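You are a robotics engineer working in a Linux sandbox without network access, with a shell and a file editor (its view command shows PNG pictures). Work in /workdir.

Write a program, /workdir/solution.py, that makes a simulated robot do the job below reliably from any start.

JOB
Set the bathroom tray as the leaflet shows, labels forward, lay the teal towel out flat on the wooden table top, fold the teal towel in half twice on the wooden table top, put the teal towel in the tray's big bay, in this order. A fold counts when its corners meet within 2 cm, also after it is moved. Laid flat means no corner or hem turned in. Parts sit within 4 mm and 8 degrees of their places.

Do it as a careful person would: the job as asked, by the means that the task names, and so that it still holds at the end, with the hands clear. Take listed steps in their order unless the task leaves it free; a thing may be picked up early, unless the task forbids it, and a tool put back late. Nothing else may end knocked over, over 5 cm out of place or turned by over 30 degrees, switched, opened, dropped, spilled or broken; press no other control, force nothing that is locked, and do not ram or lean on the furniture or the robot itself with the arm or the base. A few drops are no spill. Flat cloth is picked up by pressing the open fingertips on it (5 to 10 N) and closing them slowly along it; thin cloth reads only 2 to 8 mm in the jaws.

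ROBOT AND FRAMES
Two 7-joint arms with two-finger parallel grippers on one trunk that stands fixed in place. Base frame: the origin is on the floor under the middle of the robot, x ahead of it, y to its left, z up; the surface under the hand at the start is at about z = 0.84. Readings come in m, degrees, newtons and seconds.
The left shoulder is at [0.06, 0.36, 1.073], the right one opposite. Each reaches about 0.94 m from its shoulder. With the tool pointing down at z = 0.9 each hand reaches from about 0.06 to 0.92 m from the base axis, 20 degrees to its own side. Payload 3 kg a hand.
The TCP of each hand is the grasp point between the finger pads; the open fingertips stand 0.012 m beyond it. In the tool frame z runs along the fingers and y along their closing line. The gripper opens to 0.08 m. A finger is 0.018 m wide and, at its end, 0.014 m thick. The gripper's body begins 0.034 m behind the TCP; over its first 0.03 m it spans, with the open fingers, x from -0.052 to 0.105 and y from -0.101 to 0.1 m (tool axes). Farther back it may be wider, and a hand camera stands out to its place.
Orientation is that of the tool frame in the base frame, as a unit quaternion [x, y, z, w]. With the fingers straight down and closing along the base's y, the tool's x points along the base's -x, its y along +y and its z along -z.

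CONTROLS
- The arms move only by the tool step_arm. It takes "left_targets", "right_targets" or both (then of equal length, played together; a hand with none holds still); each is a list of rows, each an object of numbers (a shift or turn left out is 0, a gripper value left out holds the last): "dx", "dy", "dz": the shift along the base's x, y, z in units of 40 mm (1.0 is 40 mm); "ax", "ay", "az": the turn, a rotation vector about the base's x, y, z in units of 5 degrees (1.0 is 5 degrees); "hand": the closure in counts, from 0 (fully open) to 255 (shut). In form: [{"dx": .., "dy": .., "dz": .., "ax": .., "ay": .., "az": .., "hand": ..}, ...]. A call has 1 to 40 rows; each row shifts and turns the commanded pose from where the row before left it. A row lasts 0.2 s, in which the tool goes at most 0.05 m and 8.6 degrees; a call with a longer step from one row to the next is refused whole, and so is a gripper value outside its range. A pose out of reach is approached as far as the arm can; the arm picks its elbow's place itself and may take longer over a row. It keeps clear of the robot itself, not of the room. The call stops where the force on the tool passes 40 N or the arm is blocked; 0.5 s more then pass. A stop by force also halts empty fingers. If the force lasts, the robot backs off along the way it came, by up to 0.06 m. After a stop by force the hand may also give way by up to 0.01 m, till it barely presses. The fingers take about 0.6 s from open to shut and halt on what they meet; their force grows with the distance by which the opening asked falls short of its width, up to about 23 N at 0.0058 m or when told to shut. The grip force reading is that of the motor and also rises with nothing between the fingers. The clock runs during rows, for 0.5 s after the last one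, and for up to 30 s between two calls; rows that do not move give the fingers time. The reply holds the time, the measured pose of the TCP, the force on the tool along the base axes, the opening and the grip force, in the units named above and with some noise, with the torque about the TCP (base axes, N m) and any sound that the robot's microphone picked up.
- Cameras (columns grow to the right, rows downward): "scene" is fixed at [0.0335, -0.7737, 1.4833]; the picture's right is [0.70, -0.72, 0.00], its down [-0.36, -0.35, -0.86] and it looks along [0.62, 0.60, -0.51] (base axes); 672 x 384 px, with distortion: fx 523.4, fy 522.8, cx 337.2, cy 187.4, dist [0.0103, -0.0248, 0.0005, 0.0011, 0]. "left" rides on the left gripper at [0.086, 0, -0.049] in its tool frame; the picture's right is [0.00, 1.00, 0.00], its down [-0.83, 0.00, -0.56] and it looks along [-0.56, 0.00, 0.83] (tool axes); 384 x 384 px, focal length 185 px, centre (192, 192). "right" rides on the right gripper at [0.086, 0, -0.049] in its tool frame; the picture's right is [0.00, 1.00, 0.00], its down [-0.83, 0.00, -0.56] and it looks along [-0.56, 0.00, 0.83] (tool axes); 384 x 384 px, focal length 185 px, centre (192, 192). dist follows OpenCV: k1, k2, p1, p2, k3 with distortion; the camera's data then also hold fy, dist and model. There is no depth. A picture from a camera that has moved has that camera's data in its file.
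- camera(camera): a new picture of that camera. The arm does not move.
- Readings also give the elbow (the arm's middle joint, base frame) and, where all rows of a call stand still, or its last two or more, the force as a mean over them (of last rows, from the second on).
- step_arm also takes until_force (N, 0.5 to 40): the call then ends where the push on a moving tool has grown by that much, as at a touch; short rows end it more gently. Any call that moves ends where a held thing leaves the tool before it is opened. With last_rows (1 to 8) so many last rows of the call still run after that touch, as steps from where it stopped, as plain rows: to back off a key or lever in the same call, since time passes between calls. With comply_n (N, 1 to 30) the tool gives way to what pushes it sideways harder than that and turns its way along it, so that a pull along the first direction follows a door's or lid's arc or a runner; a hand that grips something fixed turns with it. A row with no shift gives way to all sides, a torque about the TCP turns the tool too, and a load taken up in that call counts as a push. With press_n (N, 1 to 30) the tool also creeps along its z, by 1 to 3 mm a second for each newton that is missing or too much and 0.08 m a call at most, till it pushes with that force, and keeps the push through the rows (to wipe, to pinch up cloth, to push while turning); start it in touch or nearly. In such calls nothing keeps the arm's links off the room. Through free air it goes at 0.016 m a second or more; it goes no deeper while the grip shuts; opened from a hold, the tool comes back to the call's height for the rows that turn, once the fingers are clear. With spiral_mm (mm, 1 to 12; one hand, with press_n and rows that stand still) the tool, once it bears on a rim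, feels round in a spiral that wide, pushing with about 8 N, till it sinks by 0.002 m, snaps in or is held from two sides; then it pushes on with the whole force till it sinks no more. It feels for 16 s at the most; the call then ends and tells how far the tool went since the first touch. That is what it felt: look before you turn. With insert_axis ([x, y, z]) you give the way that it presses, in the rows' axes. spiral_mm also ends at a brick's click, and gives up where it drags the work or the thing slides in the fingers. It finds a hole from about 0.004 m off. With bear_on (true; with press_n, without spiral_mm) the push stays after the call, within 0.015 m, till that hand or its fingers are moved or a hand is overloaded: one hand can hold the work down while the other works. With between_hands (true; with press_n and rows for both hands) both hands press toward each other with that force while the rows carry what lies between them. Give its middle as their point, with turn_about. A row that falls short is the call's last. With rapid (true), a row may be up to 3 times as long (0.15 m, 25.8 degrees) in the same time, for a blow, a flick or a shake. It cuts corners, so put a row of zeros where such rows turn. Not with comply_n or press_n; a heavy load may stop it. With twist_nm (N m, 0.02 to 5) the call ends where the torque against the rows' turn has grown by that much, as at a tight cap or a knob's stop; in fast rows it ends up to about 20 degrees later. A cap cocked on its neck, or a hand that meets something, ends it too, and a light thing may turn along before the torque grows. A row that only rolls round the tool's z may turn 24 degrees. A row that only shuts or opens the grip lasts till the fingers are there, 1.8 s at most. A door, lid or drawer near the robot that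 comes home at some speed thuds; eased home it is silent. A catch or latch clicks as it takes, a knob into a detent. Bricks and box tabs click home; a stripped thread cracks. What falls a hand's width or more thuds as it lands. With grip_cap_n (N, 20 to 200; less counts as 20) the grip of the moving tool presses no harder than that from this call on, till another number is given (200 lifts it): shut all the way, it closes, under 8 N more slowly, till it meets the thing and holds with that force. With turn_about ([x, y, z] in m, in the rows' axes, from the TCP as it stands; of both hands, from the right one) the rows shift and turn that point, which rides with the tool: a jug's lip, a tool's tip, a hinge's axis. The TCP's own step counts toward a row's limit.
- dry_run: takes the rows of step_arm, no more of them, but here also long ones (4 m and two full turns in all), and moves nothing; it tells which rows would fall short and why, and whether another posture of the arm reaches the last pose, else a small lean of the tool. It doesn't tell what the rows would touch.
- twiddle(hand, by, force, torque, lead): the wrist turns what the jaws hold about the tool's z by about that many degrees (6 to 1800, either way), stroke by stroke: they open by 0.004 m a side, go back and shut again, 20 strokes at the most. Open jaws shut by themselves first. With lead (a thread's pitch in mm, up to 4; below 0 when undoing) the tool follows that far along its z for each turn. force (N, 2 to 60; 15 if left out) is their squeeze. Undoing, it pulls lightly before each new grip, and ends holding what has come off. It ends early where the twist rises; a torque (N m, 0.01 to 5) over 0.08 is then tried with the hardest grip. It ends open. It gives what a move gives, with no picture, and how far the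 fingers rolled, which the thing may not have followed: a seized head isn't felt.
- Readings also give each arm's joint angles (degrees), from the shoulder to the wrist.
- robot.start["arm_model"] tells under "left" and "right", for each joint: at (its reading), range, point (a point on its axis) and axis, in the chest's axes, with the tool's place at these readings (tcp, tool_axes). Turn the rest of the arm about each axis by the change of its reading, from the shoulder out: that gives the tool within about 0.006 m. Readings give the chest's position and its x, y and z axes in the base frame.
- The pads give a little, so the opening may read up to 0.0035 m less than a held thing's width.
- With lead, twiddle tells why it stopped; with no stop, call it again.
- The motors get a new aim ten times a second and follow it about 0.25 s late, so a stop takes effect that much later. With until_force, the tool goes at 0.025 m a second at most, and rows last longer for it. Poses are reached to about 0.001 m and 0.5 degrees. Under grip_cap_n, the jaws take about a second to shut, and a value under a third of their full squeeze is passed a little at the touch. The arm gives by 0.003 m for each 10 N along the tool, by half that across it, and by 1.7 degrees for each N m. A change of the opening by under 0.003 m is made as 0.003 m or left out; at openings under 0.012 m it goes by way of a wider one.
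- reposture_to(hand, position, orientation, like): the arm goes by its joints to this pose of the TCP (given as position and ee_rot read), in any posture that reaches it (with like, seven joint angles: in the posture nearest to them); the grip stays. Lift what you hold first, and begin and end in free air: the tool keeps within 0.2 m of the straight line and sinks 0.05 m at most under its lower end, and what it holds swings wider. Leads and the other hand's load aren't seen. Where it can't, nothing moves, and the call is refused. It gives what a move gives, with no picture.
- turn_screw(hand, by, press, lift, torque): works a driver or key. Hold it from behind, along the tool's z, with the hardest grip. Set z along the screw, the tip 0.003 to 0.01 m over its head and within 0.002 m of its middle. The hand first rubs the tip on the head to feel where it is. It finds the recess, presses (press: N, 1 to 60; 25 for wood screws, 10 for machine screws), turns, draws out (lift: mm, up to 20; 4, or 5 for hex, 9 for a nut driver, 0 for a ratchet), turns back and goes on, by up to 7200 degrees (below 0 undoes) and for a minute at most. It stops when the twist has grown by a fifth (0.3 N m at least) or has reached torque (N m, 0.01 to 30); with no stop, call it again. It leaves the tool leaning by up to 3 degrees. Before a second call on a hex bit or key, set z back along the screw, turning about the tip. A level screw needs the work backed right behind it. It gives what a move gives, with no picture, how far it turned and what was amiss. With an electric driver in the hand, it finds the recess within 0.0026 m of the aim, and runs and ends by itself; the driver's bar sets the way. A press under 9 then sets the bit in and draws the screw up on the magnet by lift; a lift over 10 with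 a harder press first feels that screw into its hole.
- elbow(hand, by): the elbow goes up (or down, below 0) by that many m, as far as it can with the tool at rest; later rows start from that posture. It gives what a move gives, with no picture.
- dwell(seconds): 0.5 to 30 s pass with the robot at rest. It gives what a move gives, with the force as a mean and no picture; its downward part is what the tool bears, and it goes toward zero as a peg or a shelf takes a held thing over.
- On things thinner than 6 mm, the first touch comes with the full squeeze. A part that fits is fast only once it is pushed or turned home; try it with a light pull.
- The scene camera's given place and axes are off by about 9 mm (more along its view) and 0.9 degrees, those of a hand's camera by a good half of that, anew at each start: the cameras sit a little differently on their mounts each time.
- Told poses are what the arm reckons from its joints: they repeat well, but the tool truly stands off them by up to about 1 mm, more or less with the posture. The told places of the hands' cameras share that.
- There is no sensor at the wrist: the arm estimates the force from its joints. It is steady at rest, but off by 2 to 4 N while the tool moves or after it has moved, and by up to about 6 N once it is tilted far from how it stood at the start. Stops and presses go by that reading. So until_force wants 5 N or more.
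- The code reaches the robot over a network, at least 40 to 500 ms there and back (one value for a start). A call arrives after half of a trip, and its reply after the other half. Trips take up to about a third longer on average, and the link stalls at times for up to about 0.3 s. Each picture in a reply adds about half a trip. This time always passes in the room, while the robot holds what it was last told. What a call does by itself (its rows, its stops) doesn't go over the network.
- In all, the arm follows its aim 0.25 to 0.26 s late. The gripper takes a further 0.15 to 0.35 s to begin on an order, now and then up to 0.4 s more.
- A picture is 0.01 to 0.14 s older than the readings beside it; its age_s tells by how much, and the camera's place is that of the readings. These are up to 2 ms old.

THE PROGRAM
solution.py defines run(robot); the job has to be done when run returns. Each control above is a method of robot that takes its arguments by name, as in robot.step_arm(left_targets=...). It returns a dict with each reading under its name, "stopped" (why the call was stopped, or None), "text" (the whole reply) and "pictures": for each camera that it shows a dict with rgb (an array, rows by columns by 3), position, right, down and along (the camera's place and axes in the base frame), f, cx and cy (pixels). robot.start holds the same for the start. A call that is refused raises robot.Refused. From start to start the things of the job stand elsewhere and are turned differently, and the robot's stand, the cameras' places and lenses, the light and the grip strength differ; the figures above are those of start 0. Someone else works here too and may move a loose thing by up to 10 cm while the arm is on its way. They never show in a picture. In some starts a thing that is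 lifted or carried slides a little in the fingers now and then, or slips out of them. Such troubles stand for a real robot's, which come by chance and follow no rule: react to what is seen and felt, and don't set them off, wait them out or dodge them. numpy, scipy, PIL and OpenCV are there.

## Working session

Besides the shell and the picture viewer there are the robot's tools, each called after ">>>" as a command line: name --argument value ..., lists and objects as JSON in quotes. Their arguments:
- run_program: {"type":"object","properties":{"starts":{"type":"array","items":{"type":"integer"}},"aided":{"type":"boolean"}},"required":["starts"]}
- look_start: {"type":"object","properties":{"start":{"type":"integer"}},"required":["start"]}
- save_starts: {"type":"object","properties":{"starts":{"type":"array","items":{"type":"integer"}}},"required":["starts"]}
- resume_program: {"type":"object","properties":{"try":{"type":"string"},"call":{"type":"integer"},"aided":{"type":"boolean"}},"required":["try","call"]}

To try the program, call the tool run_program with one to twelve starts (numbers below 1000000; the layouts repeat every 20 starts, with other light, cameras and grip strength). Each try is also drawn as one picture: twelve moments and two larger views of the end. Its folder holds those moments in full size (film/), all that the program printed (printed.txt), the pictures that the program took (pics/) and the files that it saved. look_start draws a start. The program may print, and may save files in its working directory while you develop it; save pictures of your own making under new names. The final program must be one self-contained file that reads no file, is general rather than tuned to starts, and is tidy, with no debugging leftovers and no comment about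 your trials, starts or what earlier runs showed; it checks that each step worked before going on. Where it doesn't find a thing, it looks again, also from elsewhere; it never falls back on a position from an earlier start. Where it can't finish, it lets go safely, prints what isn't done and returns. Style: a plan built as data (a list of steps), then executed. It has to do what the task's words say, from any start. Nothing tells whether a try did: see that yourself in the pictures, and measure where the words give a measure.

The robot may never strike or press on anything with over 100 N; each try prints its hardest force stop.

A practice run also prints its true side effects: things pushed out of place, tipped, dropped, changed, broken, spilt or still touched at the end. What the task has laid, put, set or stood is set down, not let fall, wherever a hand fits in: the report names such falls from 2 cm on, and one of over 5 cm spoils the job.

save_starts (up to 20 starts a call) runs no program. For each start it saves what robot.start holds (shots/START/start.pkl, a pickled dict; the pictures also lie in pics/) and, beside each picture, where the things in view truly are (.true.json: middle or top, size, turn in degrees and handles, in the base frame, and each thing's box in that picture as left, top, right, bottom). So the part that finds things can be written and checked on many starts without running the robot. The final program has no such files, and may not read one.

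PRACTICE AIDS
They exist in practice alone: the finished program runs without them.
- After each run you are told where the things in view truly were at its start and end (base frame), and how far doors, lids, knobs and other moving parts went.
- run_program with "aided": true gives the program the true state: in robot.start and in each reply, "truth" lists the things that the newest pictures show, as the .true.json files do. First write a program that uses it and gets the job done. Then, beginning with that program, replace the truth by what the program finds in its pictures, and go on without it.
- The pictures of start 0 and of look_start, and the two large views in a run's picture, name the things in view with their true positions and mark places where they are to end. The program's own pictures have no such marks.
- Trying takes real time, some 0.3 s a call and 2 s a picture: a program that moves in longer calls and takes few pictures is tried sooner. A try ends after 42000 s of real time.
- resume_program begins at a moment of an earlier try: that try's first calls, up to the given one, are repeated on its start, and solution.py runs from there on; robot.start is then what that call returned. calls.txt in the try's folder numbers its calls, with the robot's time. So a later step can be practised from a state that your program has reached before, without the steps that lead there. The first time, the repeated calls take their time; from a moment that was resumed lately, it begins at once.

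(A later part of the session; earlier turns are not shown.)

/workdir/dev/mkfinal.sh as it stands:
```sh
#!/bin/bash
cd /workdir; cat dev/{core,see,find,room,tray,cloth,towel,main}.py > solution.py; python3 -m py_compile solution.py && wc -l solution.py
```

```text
truly, at the start (base frame, m): shampoo refill middle [0.59, -0.045, 0.894], turned -60.0 degrees; shower gel refill middle [0.564, 0.034, 0.894], turned -147.0 degrees; body lotion refill middle [0.518, -0.113, 0.888], turned 24.0 degrees; tooth mug middle [0.458, 0.045, 0.887], turned 81.0 degrees; china soap dish middle [0.505, -0.032, 0.856], turned -10.0 degrees; lemon soap middle [0.418, -0.149, 0.85], turned 125.0 degrees; mug cover middle [0.415, -0.04, 0.854], turned -90.0 degrees; teal towel middle [0.511, -0.337, 0.86], its own corners [[0.591, -0.248, 0.843], [0.517, -0.322, 0.843], [0.339, -0.302, 0.843], [0.519, -0.499, 0.843]], 35% lying open; wooden table top top [0.745, -0.35, 0.84], turned -90.0 degrees; tray's big bay top [0.505, 0.014, 0.846], turned -90.0 degrees; wooden bathroom tray middle [0.505, 0.06, 0.855], turned -90.0 degrees; stud press lever middle [0.856, 0.01, 1.162], turned to -0.0 degrees (shut 0.0, open 38.0); face towel middle [0.77, 0.33, 1.039], its own corners [[0.902, 0.263, 1.037], [0.901, 0.268, 1.042], [0.64, 0.27, 1.043], [0.641, 0.266, 1.037]], 52% lying open; laundry scale pan middle [0.77, 0.33, 1.035], slid to 0.0003 (shut 0.0, open 0.03); press stud middle [0.78, 0.025, 0.842], turned 90.0 degrees; yellow t-shirt middle [0.468, 0.357, 0.89], its own corners (two of the hem, then the upper outer ends) [[0.46, 0.437, 0.858], [0.471, 0.365, 0.857], [0.37, 0.308, 0.857], [0.544, 0.412, 0.857]], the middle of its top edge [0.444, 0.269, 0.864], 20% lying open
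truly, at the end (base frame, m): shampoo refill middle [0.615, 0.159, 0.894], turned -91.0 degrees; shower gel refill middle [0.572, 0.159, 0.894], turned -91.0 degrees; body lotion refill middle [0.53, 0.159, 0.894], turned -91.0 degrees; tooth mug middle [0.477, 0.158, 0.887], turned 126.0 degrees; china soap dish middle [0.401, 0.159, 0.872], turned 90.0 degrees; lemon soap middle [0.4, 0.159, 0.883], turned 90.0 degrees; mug cover middle [0.476, 0.159, 0.923], turned -90.0 degrees; teal towel middle [0.505, 0.015, 0.857], its own corners [[0.612, 0.074, 0.854], [0.604, 0.08, 0.849], [0.603, 0.077, 0.866], [0.611, 0.075, 0.86]], 27% lying open; wooden table top top [0.745, -0.35, 0.84], turned -90.0 degrees; tray's big bay top [0.505, 0.014, 0.846], turned -90.0 degrees; yellow t-shirt middle [0.468, 0.357, 0.89], its own corners (two of the hem, then the upper outer ends) [[0.46, 0.437, 0.858], [0.471, 0.365, 0.857], [0.37, 0.308, 0.857], [0.544, 0.412, 0.857]], the middle of its top edge [0.444, 0.269, 0.864], 20% lying open; small blue tub middle [0.459, 0.361, 0.894], turned -90.0 degrees
truly, parts that move: stud press lever turns from 0 (shut) to 38 (open) degrees: -0 at the start, -0 to -0 on the way, -0 at the end; laundry scale pan slides from 0 (shut) to 30 (open) mm: 0.3 at the start, 0.3 to 0.3 on the way, 0.3 at the end; stud press ram slides from 0 (shut) to 46 (open) mm: -0 at the start, -0 to -0 on the way, -0 at the end; spray bottle trigger turns from 0 (shut) to 20 (open) degrees: -0 at the start, -0 to -0 on the way, -0 at the end
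done: find the tray and its parts
done: set the orange bottle
done: set the green bottle
done: set the pink bottle
done: set the soap dish
done: set the soap
done: set the mug
done: set the mug cover
done: check the tray
done: lay the towel flat
done: fold the towel once
done: fold the towel again
done: put the towel in the bay
the job is done

start 2007: the program ran to its end; ended at 445 s after 241 calls; force stops 0; side effects: none; picture: runs/066_start2007/film.png
truly, at the start (base frame, m): shampoo refill middle [0.629, -0.134, 0.894], turned -60.0 degrees; shower gel refill middle [0.645, -0.051, 0.894], turned 66.0 degrees; body lotion refill middle [0.516, -0.208, 0.888], turned -154.0 degrees; tooth mug middle [0.55, -0.04, 0.887], turned -90.0 degrees; china soap dish middle [0.555, -0.132, 0.856], turned -10.0 degrees; lemon soap middle [0.467, -0.055, 0.856], turned -102.0 degrees; mug cover middle [0.465, -0.14, 0.854], turned -90.0 degrees; teal towel middle [0.561, -0.437, 0.86], its own corners [[0.641, -0.348, 0.843], [0.567, -0.422, 0.843], [0.389, -0.402, 0.843], [0.569, -0.599, 0.843]], 35% lying open; wooden table top top [0.795, -0.45, 0.84], turned -90.0 degrees; tray's big bay top [0.555, -0.086, 0.846], turned -90.0 degrees; wooden bathroom tray middle [0.555, -0.04, 0.855], turned -90.0 degrees; stud press lever middle [0.906, -0.09, 1.162], turned to -0.0 degrees (shut 0.0, open 38.0); face towel middle [0.82, 0.23, 1.039], its own corners [[0.952, 0.164, 1.037], [0.951, 0.169, 1.042], [0.69, 0.17, 1.043], [0.691, 0.166, 1.037]], 52% lying open; laundry scale pan middle [0.82, 0.23, 1.035], slid to 0.0003 (shut 0.0, open 0.03); yellow t-shirt middle [0.518, 0.257, 0.89], its own corners (two of the hem, then the upper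 outer ends) [[0.51, 0.337, 0.858], [0.521, 0.266, 0.857], [0.42, 0.208, 0.857], [0.594, 0.312, 0.857]], the middle of its top edge [0.494, 0.17, 0.864], 20% lying open; small blue tub middle [0.509, 0.261, 0.894], turned -90.0 degrees
truly, at the end (base frame, m): shampoo refill middle [0.665, 0.058, 0.894], turned -90.0 degrees; shower gel refill middle [0.623, 0.058, 0.894], turned -89.0 degrees; body lotion refill middle [0.582, 0.058, 0.894], turned -90.0 degrees; tooth mug middle [0.527, 0.057, 0.887], turned -120.0 degrees; china soap dish middle [0.451, 0.059, 0.872], turned 90.0 degrees; lemon soap middle [0.451, 0.061, 0.883], turned -90.0 degrees; mug cover middle [0.527, 0.058, 0.923], turned -89.0 degrees; teal towel middle [0.547, -0.088, 0.858], its own corners [[0.652, -0.026, 0.854], [0.64, -0.02, 0.849], [0.649, -0.026, 0.865], [0.649, -0.022, 0.859]], 26% lying open; wooden table top top [0.795, -0.45, 0.84], turned -90.0 degrees; tray's big bay top [0.555, -0.085, 0.846], turned -90.0 degrees; small cream tub middle [0.522, 0.451, 0.902], turned -90.0 degrees; yellow t-shirt middle [0.518, 0.257, 0.89], its own corners (two of the hem, then the upper outer ends) [[0.51, 0.337, 0.858], [0.521, 0.266, 0.857], [0.42, 0.208, 0.857], [0.594, 0.312, 0.857]], the middle of its top edge [0.494, 0.17, 0.864], 20% lying open; small blue tub middle [0.509, 0.261, 0.894], turned -90.0 degrees
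truly, parts that move: stud press lever turns from 0 (shut) to 38 (open) degrees: -0 at the start, -0 to -0 on the way, -0 at the end; laundry scale pan slides from 0 (shut) to 30 (open) mm: 0.3 at the start, 0.3 to 0.3 on the way, 0.3 at the end; stud press ram slides from 0 (shut) to 46 (open) mm: -0 at the start, -0 to -0 on the way, -0 at the end; spray bottle trigger turns from 0 (shut) to 20 (open) degrees: -0 at the start, -0 to -0 on the way, -0 at the end; bag sealer arm turns from 0 (shut) to 24 (open) degrees: -0 at the start, -0 to -0 on the way, -0 at the end
done: find the tray and its parts
done: set the orange bottle
done: set the green bottle
done: set the pink bottle
done: set the soap dish
done: set the soap
done: set the mug
done: set the mug cover
done: check the tray
done: lay the towel flat
done: fold the towel once
done: fold the towel again
done: put the towel in the bay
the job is done

start 2008: the program ran to its end; ended at 679 s after 332 calls; force stops 0; side effects: none; picture: runs/066_start2008/film.png
truly, at the start (base frame, m): shampoo refill middle [0.54, -0.045, 0.894], turned -60.0 degrees; shower gel refill middle [0.514, 0.067, 0.894], turned 22.0 degrees; body lotion refill middle [0.54, 0.012, 0.894], turned -70.0 degrees; tooth mug middle [0.45, 0.06, 0.887], turned -90.0 degrees; china soap dish middle [0.455, -0.032, 0.856], turned -10.0 degrees; lemon soap middle [0.367, 0.045, 0.856], turned -102.0 degrees; mug cover middle [0.365, -0.04, 0.854], turned -90.0 degrees; teal towel middle [0.461, -0.337, 0.86], its own corners [[0.541, -0.248, 0.843], [0.467, -0.322, 0.843], [0.289, -0.302, 0.843], [0.469, -0.499, 0.843]], 35% lying open; wooden table top top [0.695, -0.35, 0.84], turned -90.0 degrees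; tray's big bay top [0.455, 0.014, 0.846], turned -90.0 degrees; stud press lever middle [0.806, 0.01, 1.162], turned to -0.0 degrees (shut 0.0, open 38.0); stud press ram middle [0.855, 0.01, 0.986], slid to -0.0 (shut 0.0, open 0.046); press stud middle [0.73, 0.025, 0.842], turned 90.0 degrees; press stud middle [0.73, -0.01, 0.842], turned 90.0 degrees; face towel middle [0.72, 0.33, 1.039], its own corners [[0.852, 0.264, 1.037], [0.851, 0.269, 1.042], [0.59, 0.27, 1.043], [0.591, 0.266, 1.037]], 52% lying open; wooden bathroom tray middle [0.455, 0.06, 0.855], turned -90.0 degrees
truly, at the end (base frame, m): shampoo refill middle [0.56, 0.165, 0.894], turned -97.0 degrees; shower gel refill middle [0.52, 0.171, 0.894], turned -96.0 degrees; body lotion refill middle [0.476, 0.178, 0.894], turned -99.0 degrees; tooth mug middle [0.422, 0.183, 0.887], turned -53.0 degrees; china soap dish middle [0.349, 0.195, 0.872], turned 83.0 degrees; lemon soap middle [0.349, 0.195, 0.883], turned -98.0 degrees; mug cover middle [0.422, 0.183, 0.923], turned -114.0 degrees; teal towel middle [0.429, 0.039, 0.857], its own corners [[0.541, 0.077, 0.854], [0.538, 0.075, 0.849], [0.537, 0.077, 0.866], [0.552, 0.076, 0.858]], 26% lying open; wooden table top top [0.695, -0.35, 0.84], turned -90.0 degrees; tray's big bay top [0.432, 0.037, 0.846], turned -98.0 degrees; small cream tub middle [0.422, 0.551, 0.902], turned -90.0 degrees; yellow t-shirt middle [0.418, 0.357, 0.89], its own corners (two of the hem, then the upper outer ends) [[0.41, 0.437, 0.858], [0.421, 0.365, 0.857], [0.32, 0.308, 0.857], [0.494, 0.412, 0.857]], the middle of its top edge [0.394, 0.27, 0.864], 20% lying open; small blue tub middle [0.409, 0.361, 0.894], turned -90.0 degrees; face towel middle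 [0.72, 0.33, 1.039], its own corners [[0.852, 0.264, 1.037], [0.851, 0.269, 1.042], [0.59, 0.27, 1.043], [0.591, 0.266, 1.037]], 52% lying open; laundry scale pan middle [0.72, 0.33, 1.035], slid to 0.0003 (shut 0.0, open 0.03)
truly, parts that move: stud press lever turns from 0 (shut) to 38 (open) degrees: -0 at the start, -0 to -0 on the way, -0 at the end; stud press ram slides from 0 (shut) to 46 (open) mm: -0 at the start, -0 to -0 on the way, -0 at the end; laundry scale pan slides from 0 (shut) to 30 (open) mm: 0.3 at the start, 0.3 to 0.3 on the way, 0.3 at the end; spray bottle trigger turns from 0 (shut) to 20 (open) degrees: -0 at the start, -0 to -0 on the way, -0 at the end
done: find the tray and its parts
done: set the orange bottle
done: set the green bottle
done: set the pink bottle
done: set the soap dish
setback: set the soap: the soap does not go into its place
done: set the soap
done: set the mug
done: set the mug cover
done: check the tray
done: lay the towel flat
done: fold the towel once
done: fold the towel again
done: put the towel in the bay
the job is done

start 2009: the program ran to its end; ended at 495 s after 265 calls; force stops 0; side effects: none; picture: runs/066_start2009/film.png
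truly, at the start (base frame, m): shampoo refill middle [0.64, -0.005, 0.894], turned 19.0 degrees; shower gel refill middle [0.596, 0.069, 0.894], turned -143.0 degrees; body lotion refill middle [0.632, -0.109, 0.888], turned -169.0 degrees; tooth mug middle [0.497, 0.069, 0.887], turned -76.0 degrees; china soap dish middle [0.555, -0.032, 0.856], turned -10.0 degrees; lemon soap middle [0.444, -0.14, 0.85], turned -18.0 degrees; mug cover middle [0.465, -0.04, 0.854], turned -90.0 degrees; teal towel middle [0.561, -0.337, 0.86], its own corners [[0.641, -0.248, 0.843], [0.567, -0.322, 0.843], [0.389, -0.302, 0.843], [0.569, -0.499, 0.843]], 35% lying open; wooden table top top [0.795, -0.35, 0.84], turned -90.0 degrees; tray's big bay top [0.555, 0.014, 0.846], turned -90.0 degrees; wooden bathroom tray middle [0.555, 0.06, 0.855], turned -90.0 degrees; yellow t-shirt middle [0.518, 0.357, 0.89], its own corners (two of the hem, then the upper outer ends) [[0.51, 0.437, 0.858], [0.521, 0.365, 0.857], [0.42, 0.308, 0.857], [0.594, 0.412, 0.857]], the middle of its top edge [0.494, 0.269, 0.864], 20% lying open; small blue tub middle [0.509, 0.361, 0.894], turned -90.0 degrees; face towel middle [0.82, 0.33, 1.039], its own corners [[0.952, 0.263, 1.037], [0.951, 0.268, 1.042], [0.69, 0.27, 1.043], [0.691, 0.266, 1.037]], 52% lying open; laundry scale pan middle [0.82, 0.33, 1.035], slid to 0.0003 (shut 0.0, open 0.03); bathroom tray leaflet middle [0.895, -0.475, 0.973], turned -90.0 degrees
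truly, at the end (base frame, m): shampoo refill middle [0.666, 0.159, 0.894], turned -91.0 degrees; teal towel middle [0.546, 0.013, 0.858], its own corners [[0.655, 0.071, 0.853], [0.641, 0.072, 0.849], [0.649, 0.073, 0.87], [0.653, 0.075, 0.858]], 26% lying open; wooden table top top [0.795, -0.35, 0.84], turned -90.0 degrees; tray's big bay top [0.555, 0.014, 0.846], turned -90.0 degrees; small cream tub middle [0.522, 0.551, 0.902], turned -90.0 degrees; yellow t-shirt middle [0.518, 0.357, 0.89], its own corners (two of the hem, then the upper outer ends) [[0.51, 0.437, 0.858], [0.521, 0.365, 0.857], [0.42, 0.308, 0.857], [0.594, 0.412, 0.857]], the middle of its top edge [0.494, 0.269, 0.864], 20% lying open; small blue tub middle [0.509, 0.361, 0.894], turned -90.0 degrees
truly, parts that move: laundry scale pan slides from 0 (shut) to 30 (open) mm: 0.3 at the start, 0.3 to 0.3 on the way, 0.3 at the end; stud press ram slides from 0 (shut) to 46 (open) mm: -0 at the start, -0 to -0 on the way, -0 at the end; spray bottle trigger turns from 0 (shut) to 20 (open) degrees: -0 at the start, -0 to -0 on the way, -0 at the end
done: find the tray and its parts
done: set the orange bottle
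done: set the green bottle
done: set the pink bottle
done: set the soap dish
done: set the soap
done: set the mug
done: set the mug cover
done: check the tray
done: lay the towel flat
done: fold the towel once
done: fold the towel again
done: put the towel in the bay
the job is done

start 2010: the program ran to its end; ended at 645 s after 338 calls; force stops 0; side effects: none; picture: runs/066_start2010/film.png
truly, at the start (base frame, m): shampoo refill middle [0.49, -0.007, 0.888], turned 51.0 degrees; shower gel refill middle [0.591, 0.19, 0.894], turned -13.0 degrees; body lotion refill middle [0.583, 0.044, 0.894], turned 118.0 degrees; tooth mug middle [0.515, 0.175, 0.887], turned -179.0 degrees; china soap dish middle [0.505, 0.068, 0.856], turned -10.0 degrees; lemon soap middle [0.409, -0.043, 0.85], turned -155.0 degrees; mug cover middle [0.415, 0.06, 0.854], turned -90.0 degrees; teal towel middle [0.511, -0.237, 0.86], its own corners [[0.591, -0.148, 0.843], [0.517, -0.222, 0.843], [0.339, -0.202, 0.843], [0.519, -0.399, 0.843]], 35% lying open; wooden table top top [0.745, -0.25, 0.84], turned -90.0 degrees; tray's big bay top [0.505, 0.114, 0.846], turned -90.0 degrees; bathroom tray leaflet middle [0.845, -0.375, 0.973], turned -90.0 degrees; stud press lever middle [0.856, 0.11, 1.162], turned to -0.0 degrees (shut 0.0, open 38.0); wooden bathroom tray middle [0.505, 0.16, 0.855], turned -90.0 degrees; film sleeve middle [0.65, -0.55, 0.84], its own corners [[0.71, -0.63, 0.84], [0.71, -0.47, 0.84], [0.59, -0.47, 0.84], [0.59, -0.63, 0.84]], 100% lying open; face towel middle [0.769, 0.43, 1.039], its own corners [[0.902, 0.364, 1.037], [0.901, 0.369, 1.042], [0.64, 0.37, 1.043], [0.64, 0.366, 1.037]], 52% lying open; laundry scale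 pan middle [0.77, 0.43, 1.035], slid to 0.0003 (shut 0.0, open 0.03)
truly, at the end (base frame, m): tooth mug middle [0.476, 0.258, 0.887], turned -134.0 degrees; china soap dish middle [0.4, 0.259, 0.872], turned 91.0 degrees; lemon soap middle [0.4, 0.257, 0.883], turned -90.0 degrees; teal towel middle [0.515, 0.119, 0.857], its own corners [[0.619, 0.173, 0.855], [0.619, 0.172, 0.849], [0.614, 0.178, 0.867], [0.63, 0.172, 0.858]], 26% lying open; wooden table top top [0.745, -0.25, 0.84], turned -90.0 degrees; tray's big bay top [0.504, 0.115, 0.846], turned -90.0 degrees; yellow t-shirt middle [0.468, 0.457, 0.89], its own corners (two of the hem, then the upper outer ends) [[0.46, 0.537, 0.858], [0.471, 0.466, 0.857], [0.37, 0.408, 0.857], [0.544, 0.512, 0.857]], the middle of its top edge [0.444, 0.37, 0.864], 20% lying open; small blue tub middle [0.459, 0.461, 0.894], turned -90.0 degrees; small cream tub middle [0.472, 0.651, 0.902], turned -90.0 degrees
truly, parts that move: stud press lever turns from 0 (shut) to 38 (open) degrees: -0 at the start, -0 to -0 on the way, -0 at the end; laundry scale pan slides from 0 (shut) to 30 (open) mm: 0.3 at the start, 0.3 to 0.3 on the way, 0.3 at the end; stud press ram slides from 0 (shut) to 46 (open) mm: -0 at the start, -0 to -0 on the way, -0 at the end; spray bottle trigger turns from 0 (shut) to 20 (open) degrees: -0 at the start, -0 to -0 on the way, -0 at the end; bag sealer arm turns from 0 (shut) to 24 (open) degrees: -0 at the start, -0 to -0 on the way, -0 at the end
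done: find the tray and its parts
done: set the orange bottle
done: set the green bottle
done: set the pink bottle
done: set the soap dish
done: set the soap
done: set the mug
done: set the mug cover
setback: check the tray: the green bottle cannot be brought to its hole any more
done: check the tray
done: lay the towel flat
done: fold the towel once
done: fold the towel again
done: put the towel in the bay
the job is done

start 2011: the program ran to its end; ended at 462 s after 252 calls; force stops 0; side effects: none; picture: runs/066_start2011/film.png
truly, at the start (base frame, m): shampoo refill middle [0.59, -0.095, 0.894], turned -60.0 degrees; shower gel refill middle [0.558, -0.161, 0.888], turned 135.0 degrees; body lotion refill middle [0.579, 0.028, 0.894], turned -69.0 degrees; tooth mug middle [0.491, 0.019, 0.887], turned 145.0 degrees; china soap dish middle [0.505, -0.082, 0.856], turned -10.0 degrees; lemon soap middle [0.414, -0.048, 0.856], turned -123.0 degrees; mug cover middle [0.401, -0.181, 0.848], turned -86.0 degrees; teal towel middle [0.511, -0.387, 0.86], its own corners [[0.591, -0.298, 0.843], [0.517, -0.372, 0.843], [0.339, -0.352, 0.843], [0.519, -0.549, 0.843]], 35% lying open; wooden table top top [0.745, -0.4, 0.84], turned -90.0 degrees; tray's big bay top [0.505, -0.036, 0.846], turned -90.0 degrees; wooden bathroom tray middle [0.505, 0.01, 0.855], turned -90.0 degrees; stud press lever middle [0.856, -0.04, 1.162], turned to -0.0 degrees (shut 0.0, open 38.0); film sleeve middle [0.65, -0.7, 0.84], its own corners [[0.71, -0.78, 0.84], [0.71, -0.62, 0.84], [0.59, -0.62, 0.84], [0.59, -0.78, 0.84]], 100% lying open; yellow t-shirt middle [0.468, 0.307, 0.89], its own corners (two of the hem, then the upper outer ends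) [[0.46, 0.387, 0.858], [0.471, 0.316, 0.857], [0.37, 0.258, 0.857], [0.544, 0.362, 0.857]], the middle of its top edge [0.444, 0.22, 0.864], 20% lying open; small blue tub middle [0.459, 0.311, 0.894], turned -90.0 degrees; face towel middle [0.77, 0.28, 1.039], its own corners [[0.902, 0.214, 1.037], [0.901, 0.219, 1.042], [0.64, 0.22, 1.043], [0.641, 0.216, 1.037]], 52% lying open
truly, at the end (base frame, m): shampoo refill middle [0.616, 0.109, 0.894], turned -89.0 degrees; shower gel refill middle [0.573, 0.11, 0.894], turned -89.0 degrees; body lotion refill middle [0.532, 0.109, 0.894], turned -91.0 degrees; tooth mug middle [0.477, 0.107, 0.887], turned 116.0 degrees; china soap dish middle [0.402, 0.108, 0.872], turned 91.0 degrees; lemon soap middle [0.402, 0.107, 0.883], turned -90.0 degrees; mug cover middle [0.478, 0.108, 0.923], turned -115.0 degrees; teal towel middle [0.52, -0.033, 0.858], its own corners [[0.631, 0.018, 0.851], [0.618, 0.021, 0.849], [0.615, 0.026, 0.878], [0.632, 0.019, 0.867]], 26% lying open; wooden table top top [0.745, -0.4, 0.84], turned -90.0 degrees; tray's big bay top [0.505, -0.036, 0.846], turned -90.0 degrees; small cream tub middle [0.472, 0.501, 0.902], turned -90.0 degrees; yellow t-shirt middle [0.468, 0.307, 0.89], its own corners (two of the hem, then the upper outer ends) [[0.46, 0.387, 0.858], [0.471, 0.316, 0.857], [0.37, 0.258, 0.857], [0.544, 0.362, 0.857]], the middle of its top edge [0.444, 0.22, 0.864], 20% lying open; small blue tub middle [0.459, 0.311, 0.894], turned -90.0 degrees
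truly, parts that move: stud press lever turns from 0 (shut) to 38 (open) degrees: -0 at the start, -0 to -0 on the way, -0 at the end; laundry scale pan slides from 0 (shut) to 30 (open) mm: 0.3 at the start, 0.3 to 0.3 on the way, 0.3 at the end; stud press ram slides from 0 (shut) to 46 (open) mm: -0 at the start, -0 to -0 on the way, -0 at the end; spray bottle trigger turns from 0 (shut) to 20 (open) degrees: -0 at the start, -0 to -0 on the way, -0 at the end
done: find the tray and its parts
done: set the orange bottle
done: set the green bottle
done: set the pink bottle
done: set the soap dish
done: set the soap
done: set the mug
done: set the mug cover
done: check the tray
done: lay the towel flat
done: fold the towel once
done: fold the towel again
done: put the towel in the bay
the job is done
```

```bash
cd /workdir; cp solution.py dev/final_066.py
ls runs/066_start2005 runs/066_start2005/film; ls runs/066_start2005/pics | tail -12; cat runs/066_start2005/pics/$(ls runs/066_start2005/pics | grep json | tail -1) | head -c 900
```

```text
runs/066_start2005:
calls.txt
film
film.png
pics
printed.txt
solution.py

runs/066_start2005/film:
00_0s.png
01_37s.png
02_55s.png
03_78s.png
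04_102s.png
05_132s.png
06_162s.png
07_203s.png
08_252s.png
09_314s.png
10_369s.png
11_444s.png
250_right.json
250_right.png
258_right.json
258_right.png
260_right.json
260_right.png
269_right.json
269_right.png
271_right.json
271_right.png
282_right.json
282_right.png
{"position": [0.5041, 0.0155, 1.2481], "right": [-0.0007, 1.0, -0.001], "down": [1.0, 0.0007, -0.0006], "along": [-0.0006, -0.001, -1.0], "f": 185.3, "cx": 192.0, "cy": 192.0, "age_s": 0.017}
```

```bash
cd /workdir; ls; cmp solution.py dev/final_066.py && echo same; ls runs | tail -15; ls runs/066_start2005 runs/066_start2005/pics | tail -40
```

```text
__pycache__
dev
dev_bak_0430
dev_bak_1200
dev_bak_1320
dev_bak_1515
dev_bak_1800
pics
runs
shots
solution.py
start0
v
same
064_start1123
064_start1134
065_start1134
066_start2000
066_start2001
066_start2002
066_start2003
066_start2004
066_start2005
066_start2006
066_start2007
066_start2008
066_start2009
066_start2010
066_start2011
192_right.json
192_right.png
194_right.json
194_right.png
204_right.json
204_right.png
207_left.json
207_left.png
209_left.json
209_left.png
211_left.json
211_left.png
213_left.json
213_left.png
218_right.json
218_right.png
222_left.json
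222_left.png
223_right.json
223_right.png
233_right.json
233_right.png
235_right.json
235_right.png
247_right.json
247_right.png
249_left.json
249_left.png
250_right.json
250_right.png
258_right.json
258_right.png
260_right.json
260_right.png
269_right.json
269_right.png
271_right.json
271_right.png
282_right.json
282_right.png
```

View /workdir/runs/066_start2010/film.png

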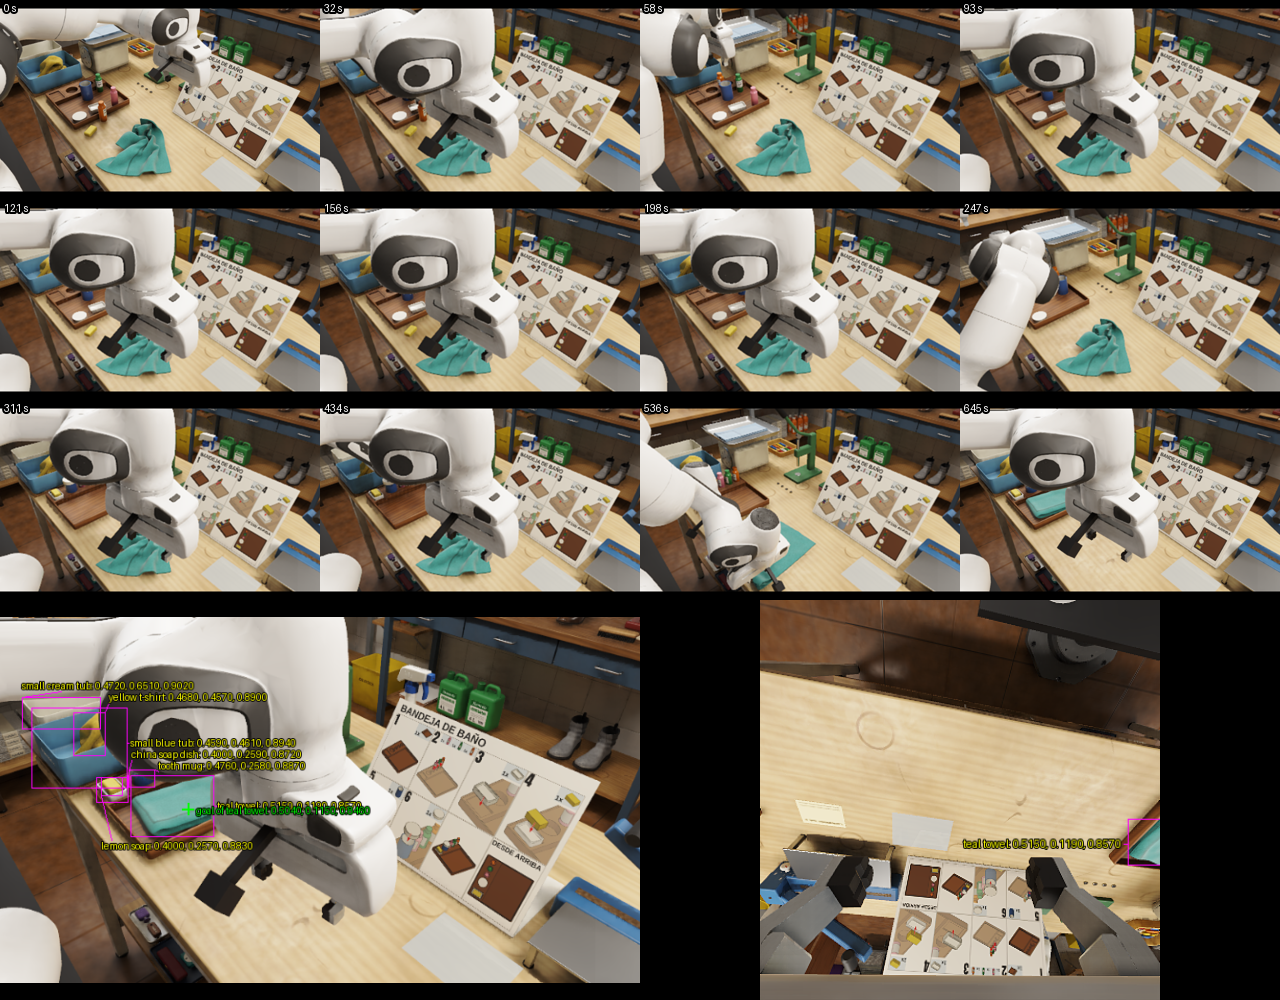

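```bash
cd /workdir; ls runs/066_start2010 runs/066_start2010/film; cat runs/066_start2010/printed.txt
```

```text
runs/066_start2010:
calls.txt
film
film.png
pics
printed.txt
solution.py

runs/066_start2010/film:
00_0s.png
01_32s.png
02_58s.png
03_93s.png
04_121s.png
05_156s.png
06_198s.png
07_247s.png
08_311s.png
09_434s.png
10_536s.png
11_645s.png
done: find the tray and its parts
done: set the orange bottle
done: set the green bottle
done: set the pink bottle
done: set the soap dish
done: set the soap
done: set the mug
done: set the mug cover
setback: check the tray: the green bottle cannot be brought to its hole any more
done: check the tray
done: lay the towel flat
done: fold the towel once
done: fold the towel again
done: put the towel in the bay
the job is done
```

```bash
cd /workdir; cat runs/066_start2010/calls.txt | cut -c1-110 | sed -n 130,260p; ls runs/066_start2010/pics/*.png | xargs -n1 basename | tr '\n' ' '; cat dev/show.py
```

```text
130 252.9 s step_arm
131 253.2 s camera
132 255.0 s step_arm
133 257.1 s step_arm
134 259.3 s step_arm
135 263.0 s step_arm
136 264.2 s step_arm
137 267.0 s step_arm
138 269.5 s step_arm
139 271.1 s step_arm
140 271.3 s camera
141 274.1 s step_arm
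142 274.3 s camera
143 277.2 s step_arm
144 278.3 s step_arm
145 280.4 s step_arm
146 282.3 s step_arm
147 283.6 s step_arm
148 285.3 s step_arm
149 285.6 s camera
150 287.1 s step_arm
151 287.3 s camera
152 289.1 s step_arm
153 291.4 s step_arm
154 293.6 s step_arm
155 297.4 s step_arm
156 298.6 s step_arm
157 300.7 s step_arm
158 302.4 s step_arm
159 304.0 s step_arm
160 304.2 s camera
161 308.7 s step_arm
162 310.9 s step_arm
163 311.1 s camera
164 313.0 s step_arm
165 313.2 s camera
166 315.4 s step_arm
167 315.7 s camera
168 317.7 s step_arm
169 318.0 s camera
170 323.0 s step_arm
171 326.1 s step_arm
172 326.4 s camera
173 330.2 s step_arm
174 332.2 s step_arm
175 332.5 s camera
176 334.7 s step_arm
177 337.0 s step_arm
178 338.6 s step_arm
179 340.1 s step_arm
180 341.2 s step_arm
181 344.2 s step_arm
182 346.6 s step_arm
183 347.9 s step_arm
184 349.4 s step_arm
185 349.7 s camera
186 352.4 s step_arm
187 352.6 s camera
188 355.6 s step_arm
189 355.8 s camera
190 358.0 s step_arm
191 360.3 s step_arm
192 362.0 s step_arm
193 363.6 s step_arm
194 364.7 s step_arm
195 367.8 s step_arm
196 369.8 s step_arm
197 371.1 s step_arm
198 372.6 s step_arm
199 372.9 s camera
200 375.6 s step_arm
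201 375.8 s camera
202 378.6 s step_arm
203 380.4 s reposture_to
204 383.8 s step_arm
205 384.1 s camera
206 388.4 s step_arm
207 390.6 s step_arm
208 390.8 s camera
209 392.9 s step_arm
210 395.2 s step_arm
211 396.9 s step_arm
212 398.4 s step_arm
213 399.6 s step_arm
214 402.6 s step_arm
215 404.5 s step_arm
216 405.8 s step_arm
217 407.4 s step_arm
218 407.6 s camera
219 410.3 s step_arm
220 410.5 s camera
221 413.3 s step_arm
222 416.5 s step_arm
223 416.7 s camera
224 420.8 s step_arm
225 422.8 s step_arm
226 423.0 s camera
227 424.8 s step_arm
228 426.9 s step_arm
229 428.4 s step_arm
230 430.0 s step_arm
231 431.1 s step_arm
232 434.1 s step_arm
233 436.0 s step_arm
234 437.3 s step_arm
235 438.9 s step_arm
236 439.1 s camera
237 441.8 s step_arm
238 442.0 s camera
239 444.6 s step_arm
240 446.4 s reposture_to
241 449.7 s step_arm
242 450.0 s camera
243 453.9 s step_arm
244 456.0 s step_arm
245 456.2 s camera
246 458.3 s step_arm
247 460.4 s step_arm
248 462.0 s step_arm
249 463.5 s step_arm
250 464.6 s step_arm
251 467.6 s step_arm
252 469.3 s step_arm
253 470.7 s step_arm
254 472.2 s step_arm
255 472.4 s camera
256 474.9 s step_arm
257 475.1 s camera
258 476.9 s step_arm
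259 478.8 s step_arm
260 479.1 s camera
000_left.png 000_right.png 000_scene.png 003_left.png 006_left.png 008_left.png 010_left.png 014_left.png 027_left.png 030_left.png 034_right.png 036_right.png 038_right.png 056_left.png 059_left.png 061_left.png 074_left.png 076_left.png 081_right.png 095_left.png 097_left.png 099_left.png 111_left.png 114_left.png 116_left.png 127_left.png 130_right.png 146_right.png 149_right.png 159_right.png 161_right.png 171_right.png 173_right.png 181_right.png 183_right.png 193_right.png 197_left.png 199_left.png 201_left.png 203_left.png 206_right.png 210_left.png 221_left.png 223_left.png 225_left.png 236_left.png 238_left.png 242_right.png 246_left.png 256_left.png 259_left.png 262_right.png 265_left.png 276_left.png 278_left.png 282_right.png 285_left.png 296_left.png 298_left.png 301_left.png 303_left.png 306_left.png 308_left.png 310_left.png 312_left.png 314_left.png 316_left.png 319_right.png 324_left.png 325_right.png 335_right.png 337_right.png 348_right.png 350_left.png 351_right.png 358_right.png 360_right.png 369_right.png 371_right.png 382_right.png import sys,pickle,cv2,numpy as np
# show.py out scale cols files...
out=sys.argv[1]; sc=float(sys.argv[2]); cols=int(sys.argv[3]); ims=[]
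for f in sys.argv[4:]:
    im=pickle.load(open(f,'rb'))['rgb'][:,:,::-1] if f.endswith('.pkl') else cv2.imread(f)
    im=cv2.resize(im,None,fx=sc,fy=sc,interpolation=cv2.INTER_CUBIC if sc>1 else cv2.INTER_AREA)
    cv2.putText(im,f.split('/')[-1][:-4],(3,14),0,0.5,(0,0,255),1); ims.append(im)
H=max(i.shape[0] for i in ims); W=max(i.shape[1] for i in ims)
ims=[np.pad(i,((0,H-i.shape[0]),(0,W-i.shape[1]),(0,0))) for i in ims]
while len(ims)%cols: ims.append(0*ims[0])
cv2.imwrite(out,np.vstack([np.hstack(ims[i:i+cols]) for i in range(0,len(ims),cols)]))
```

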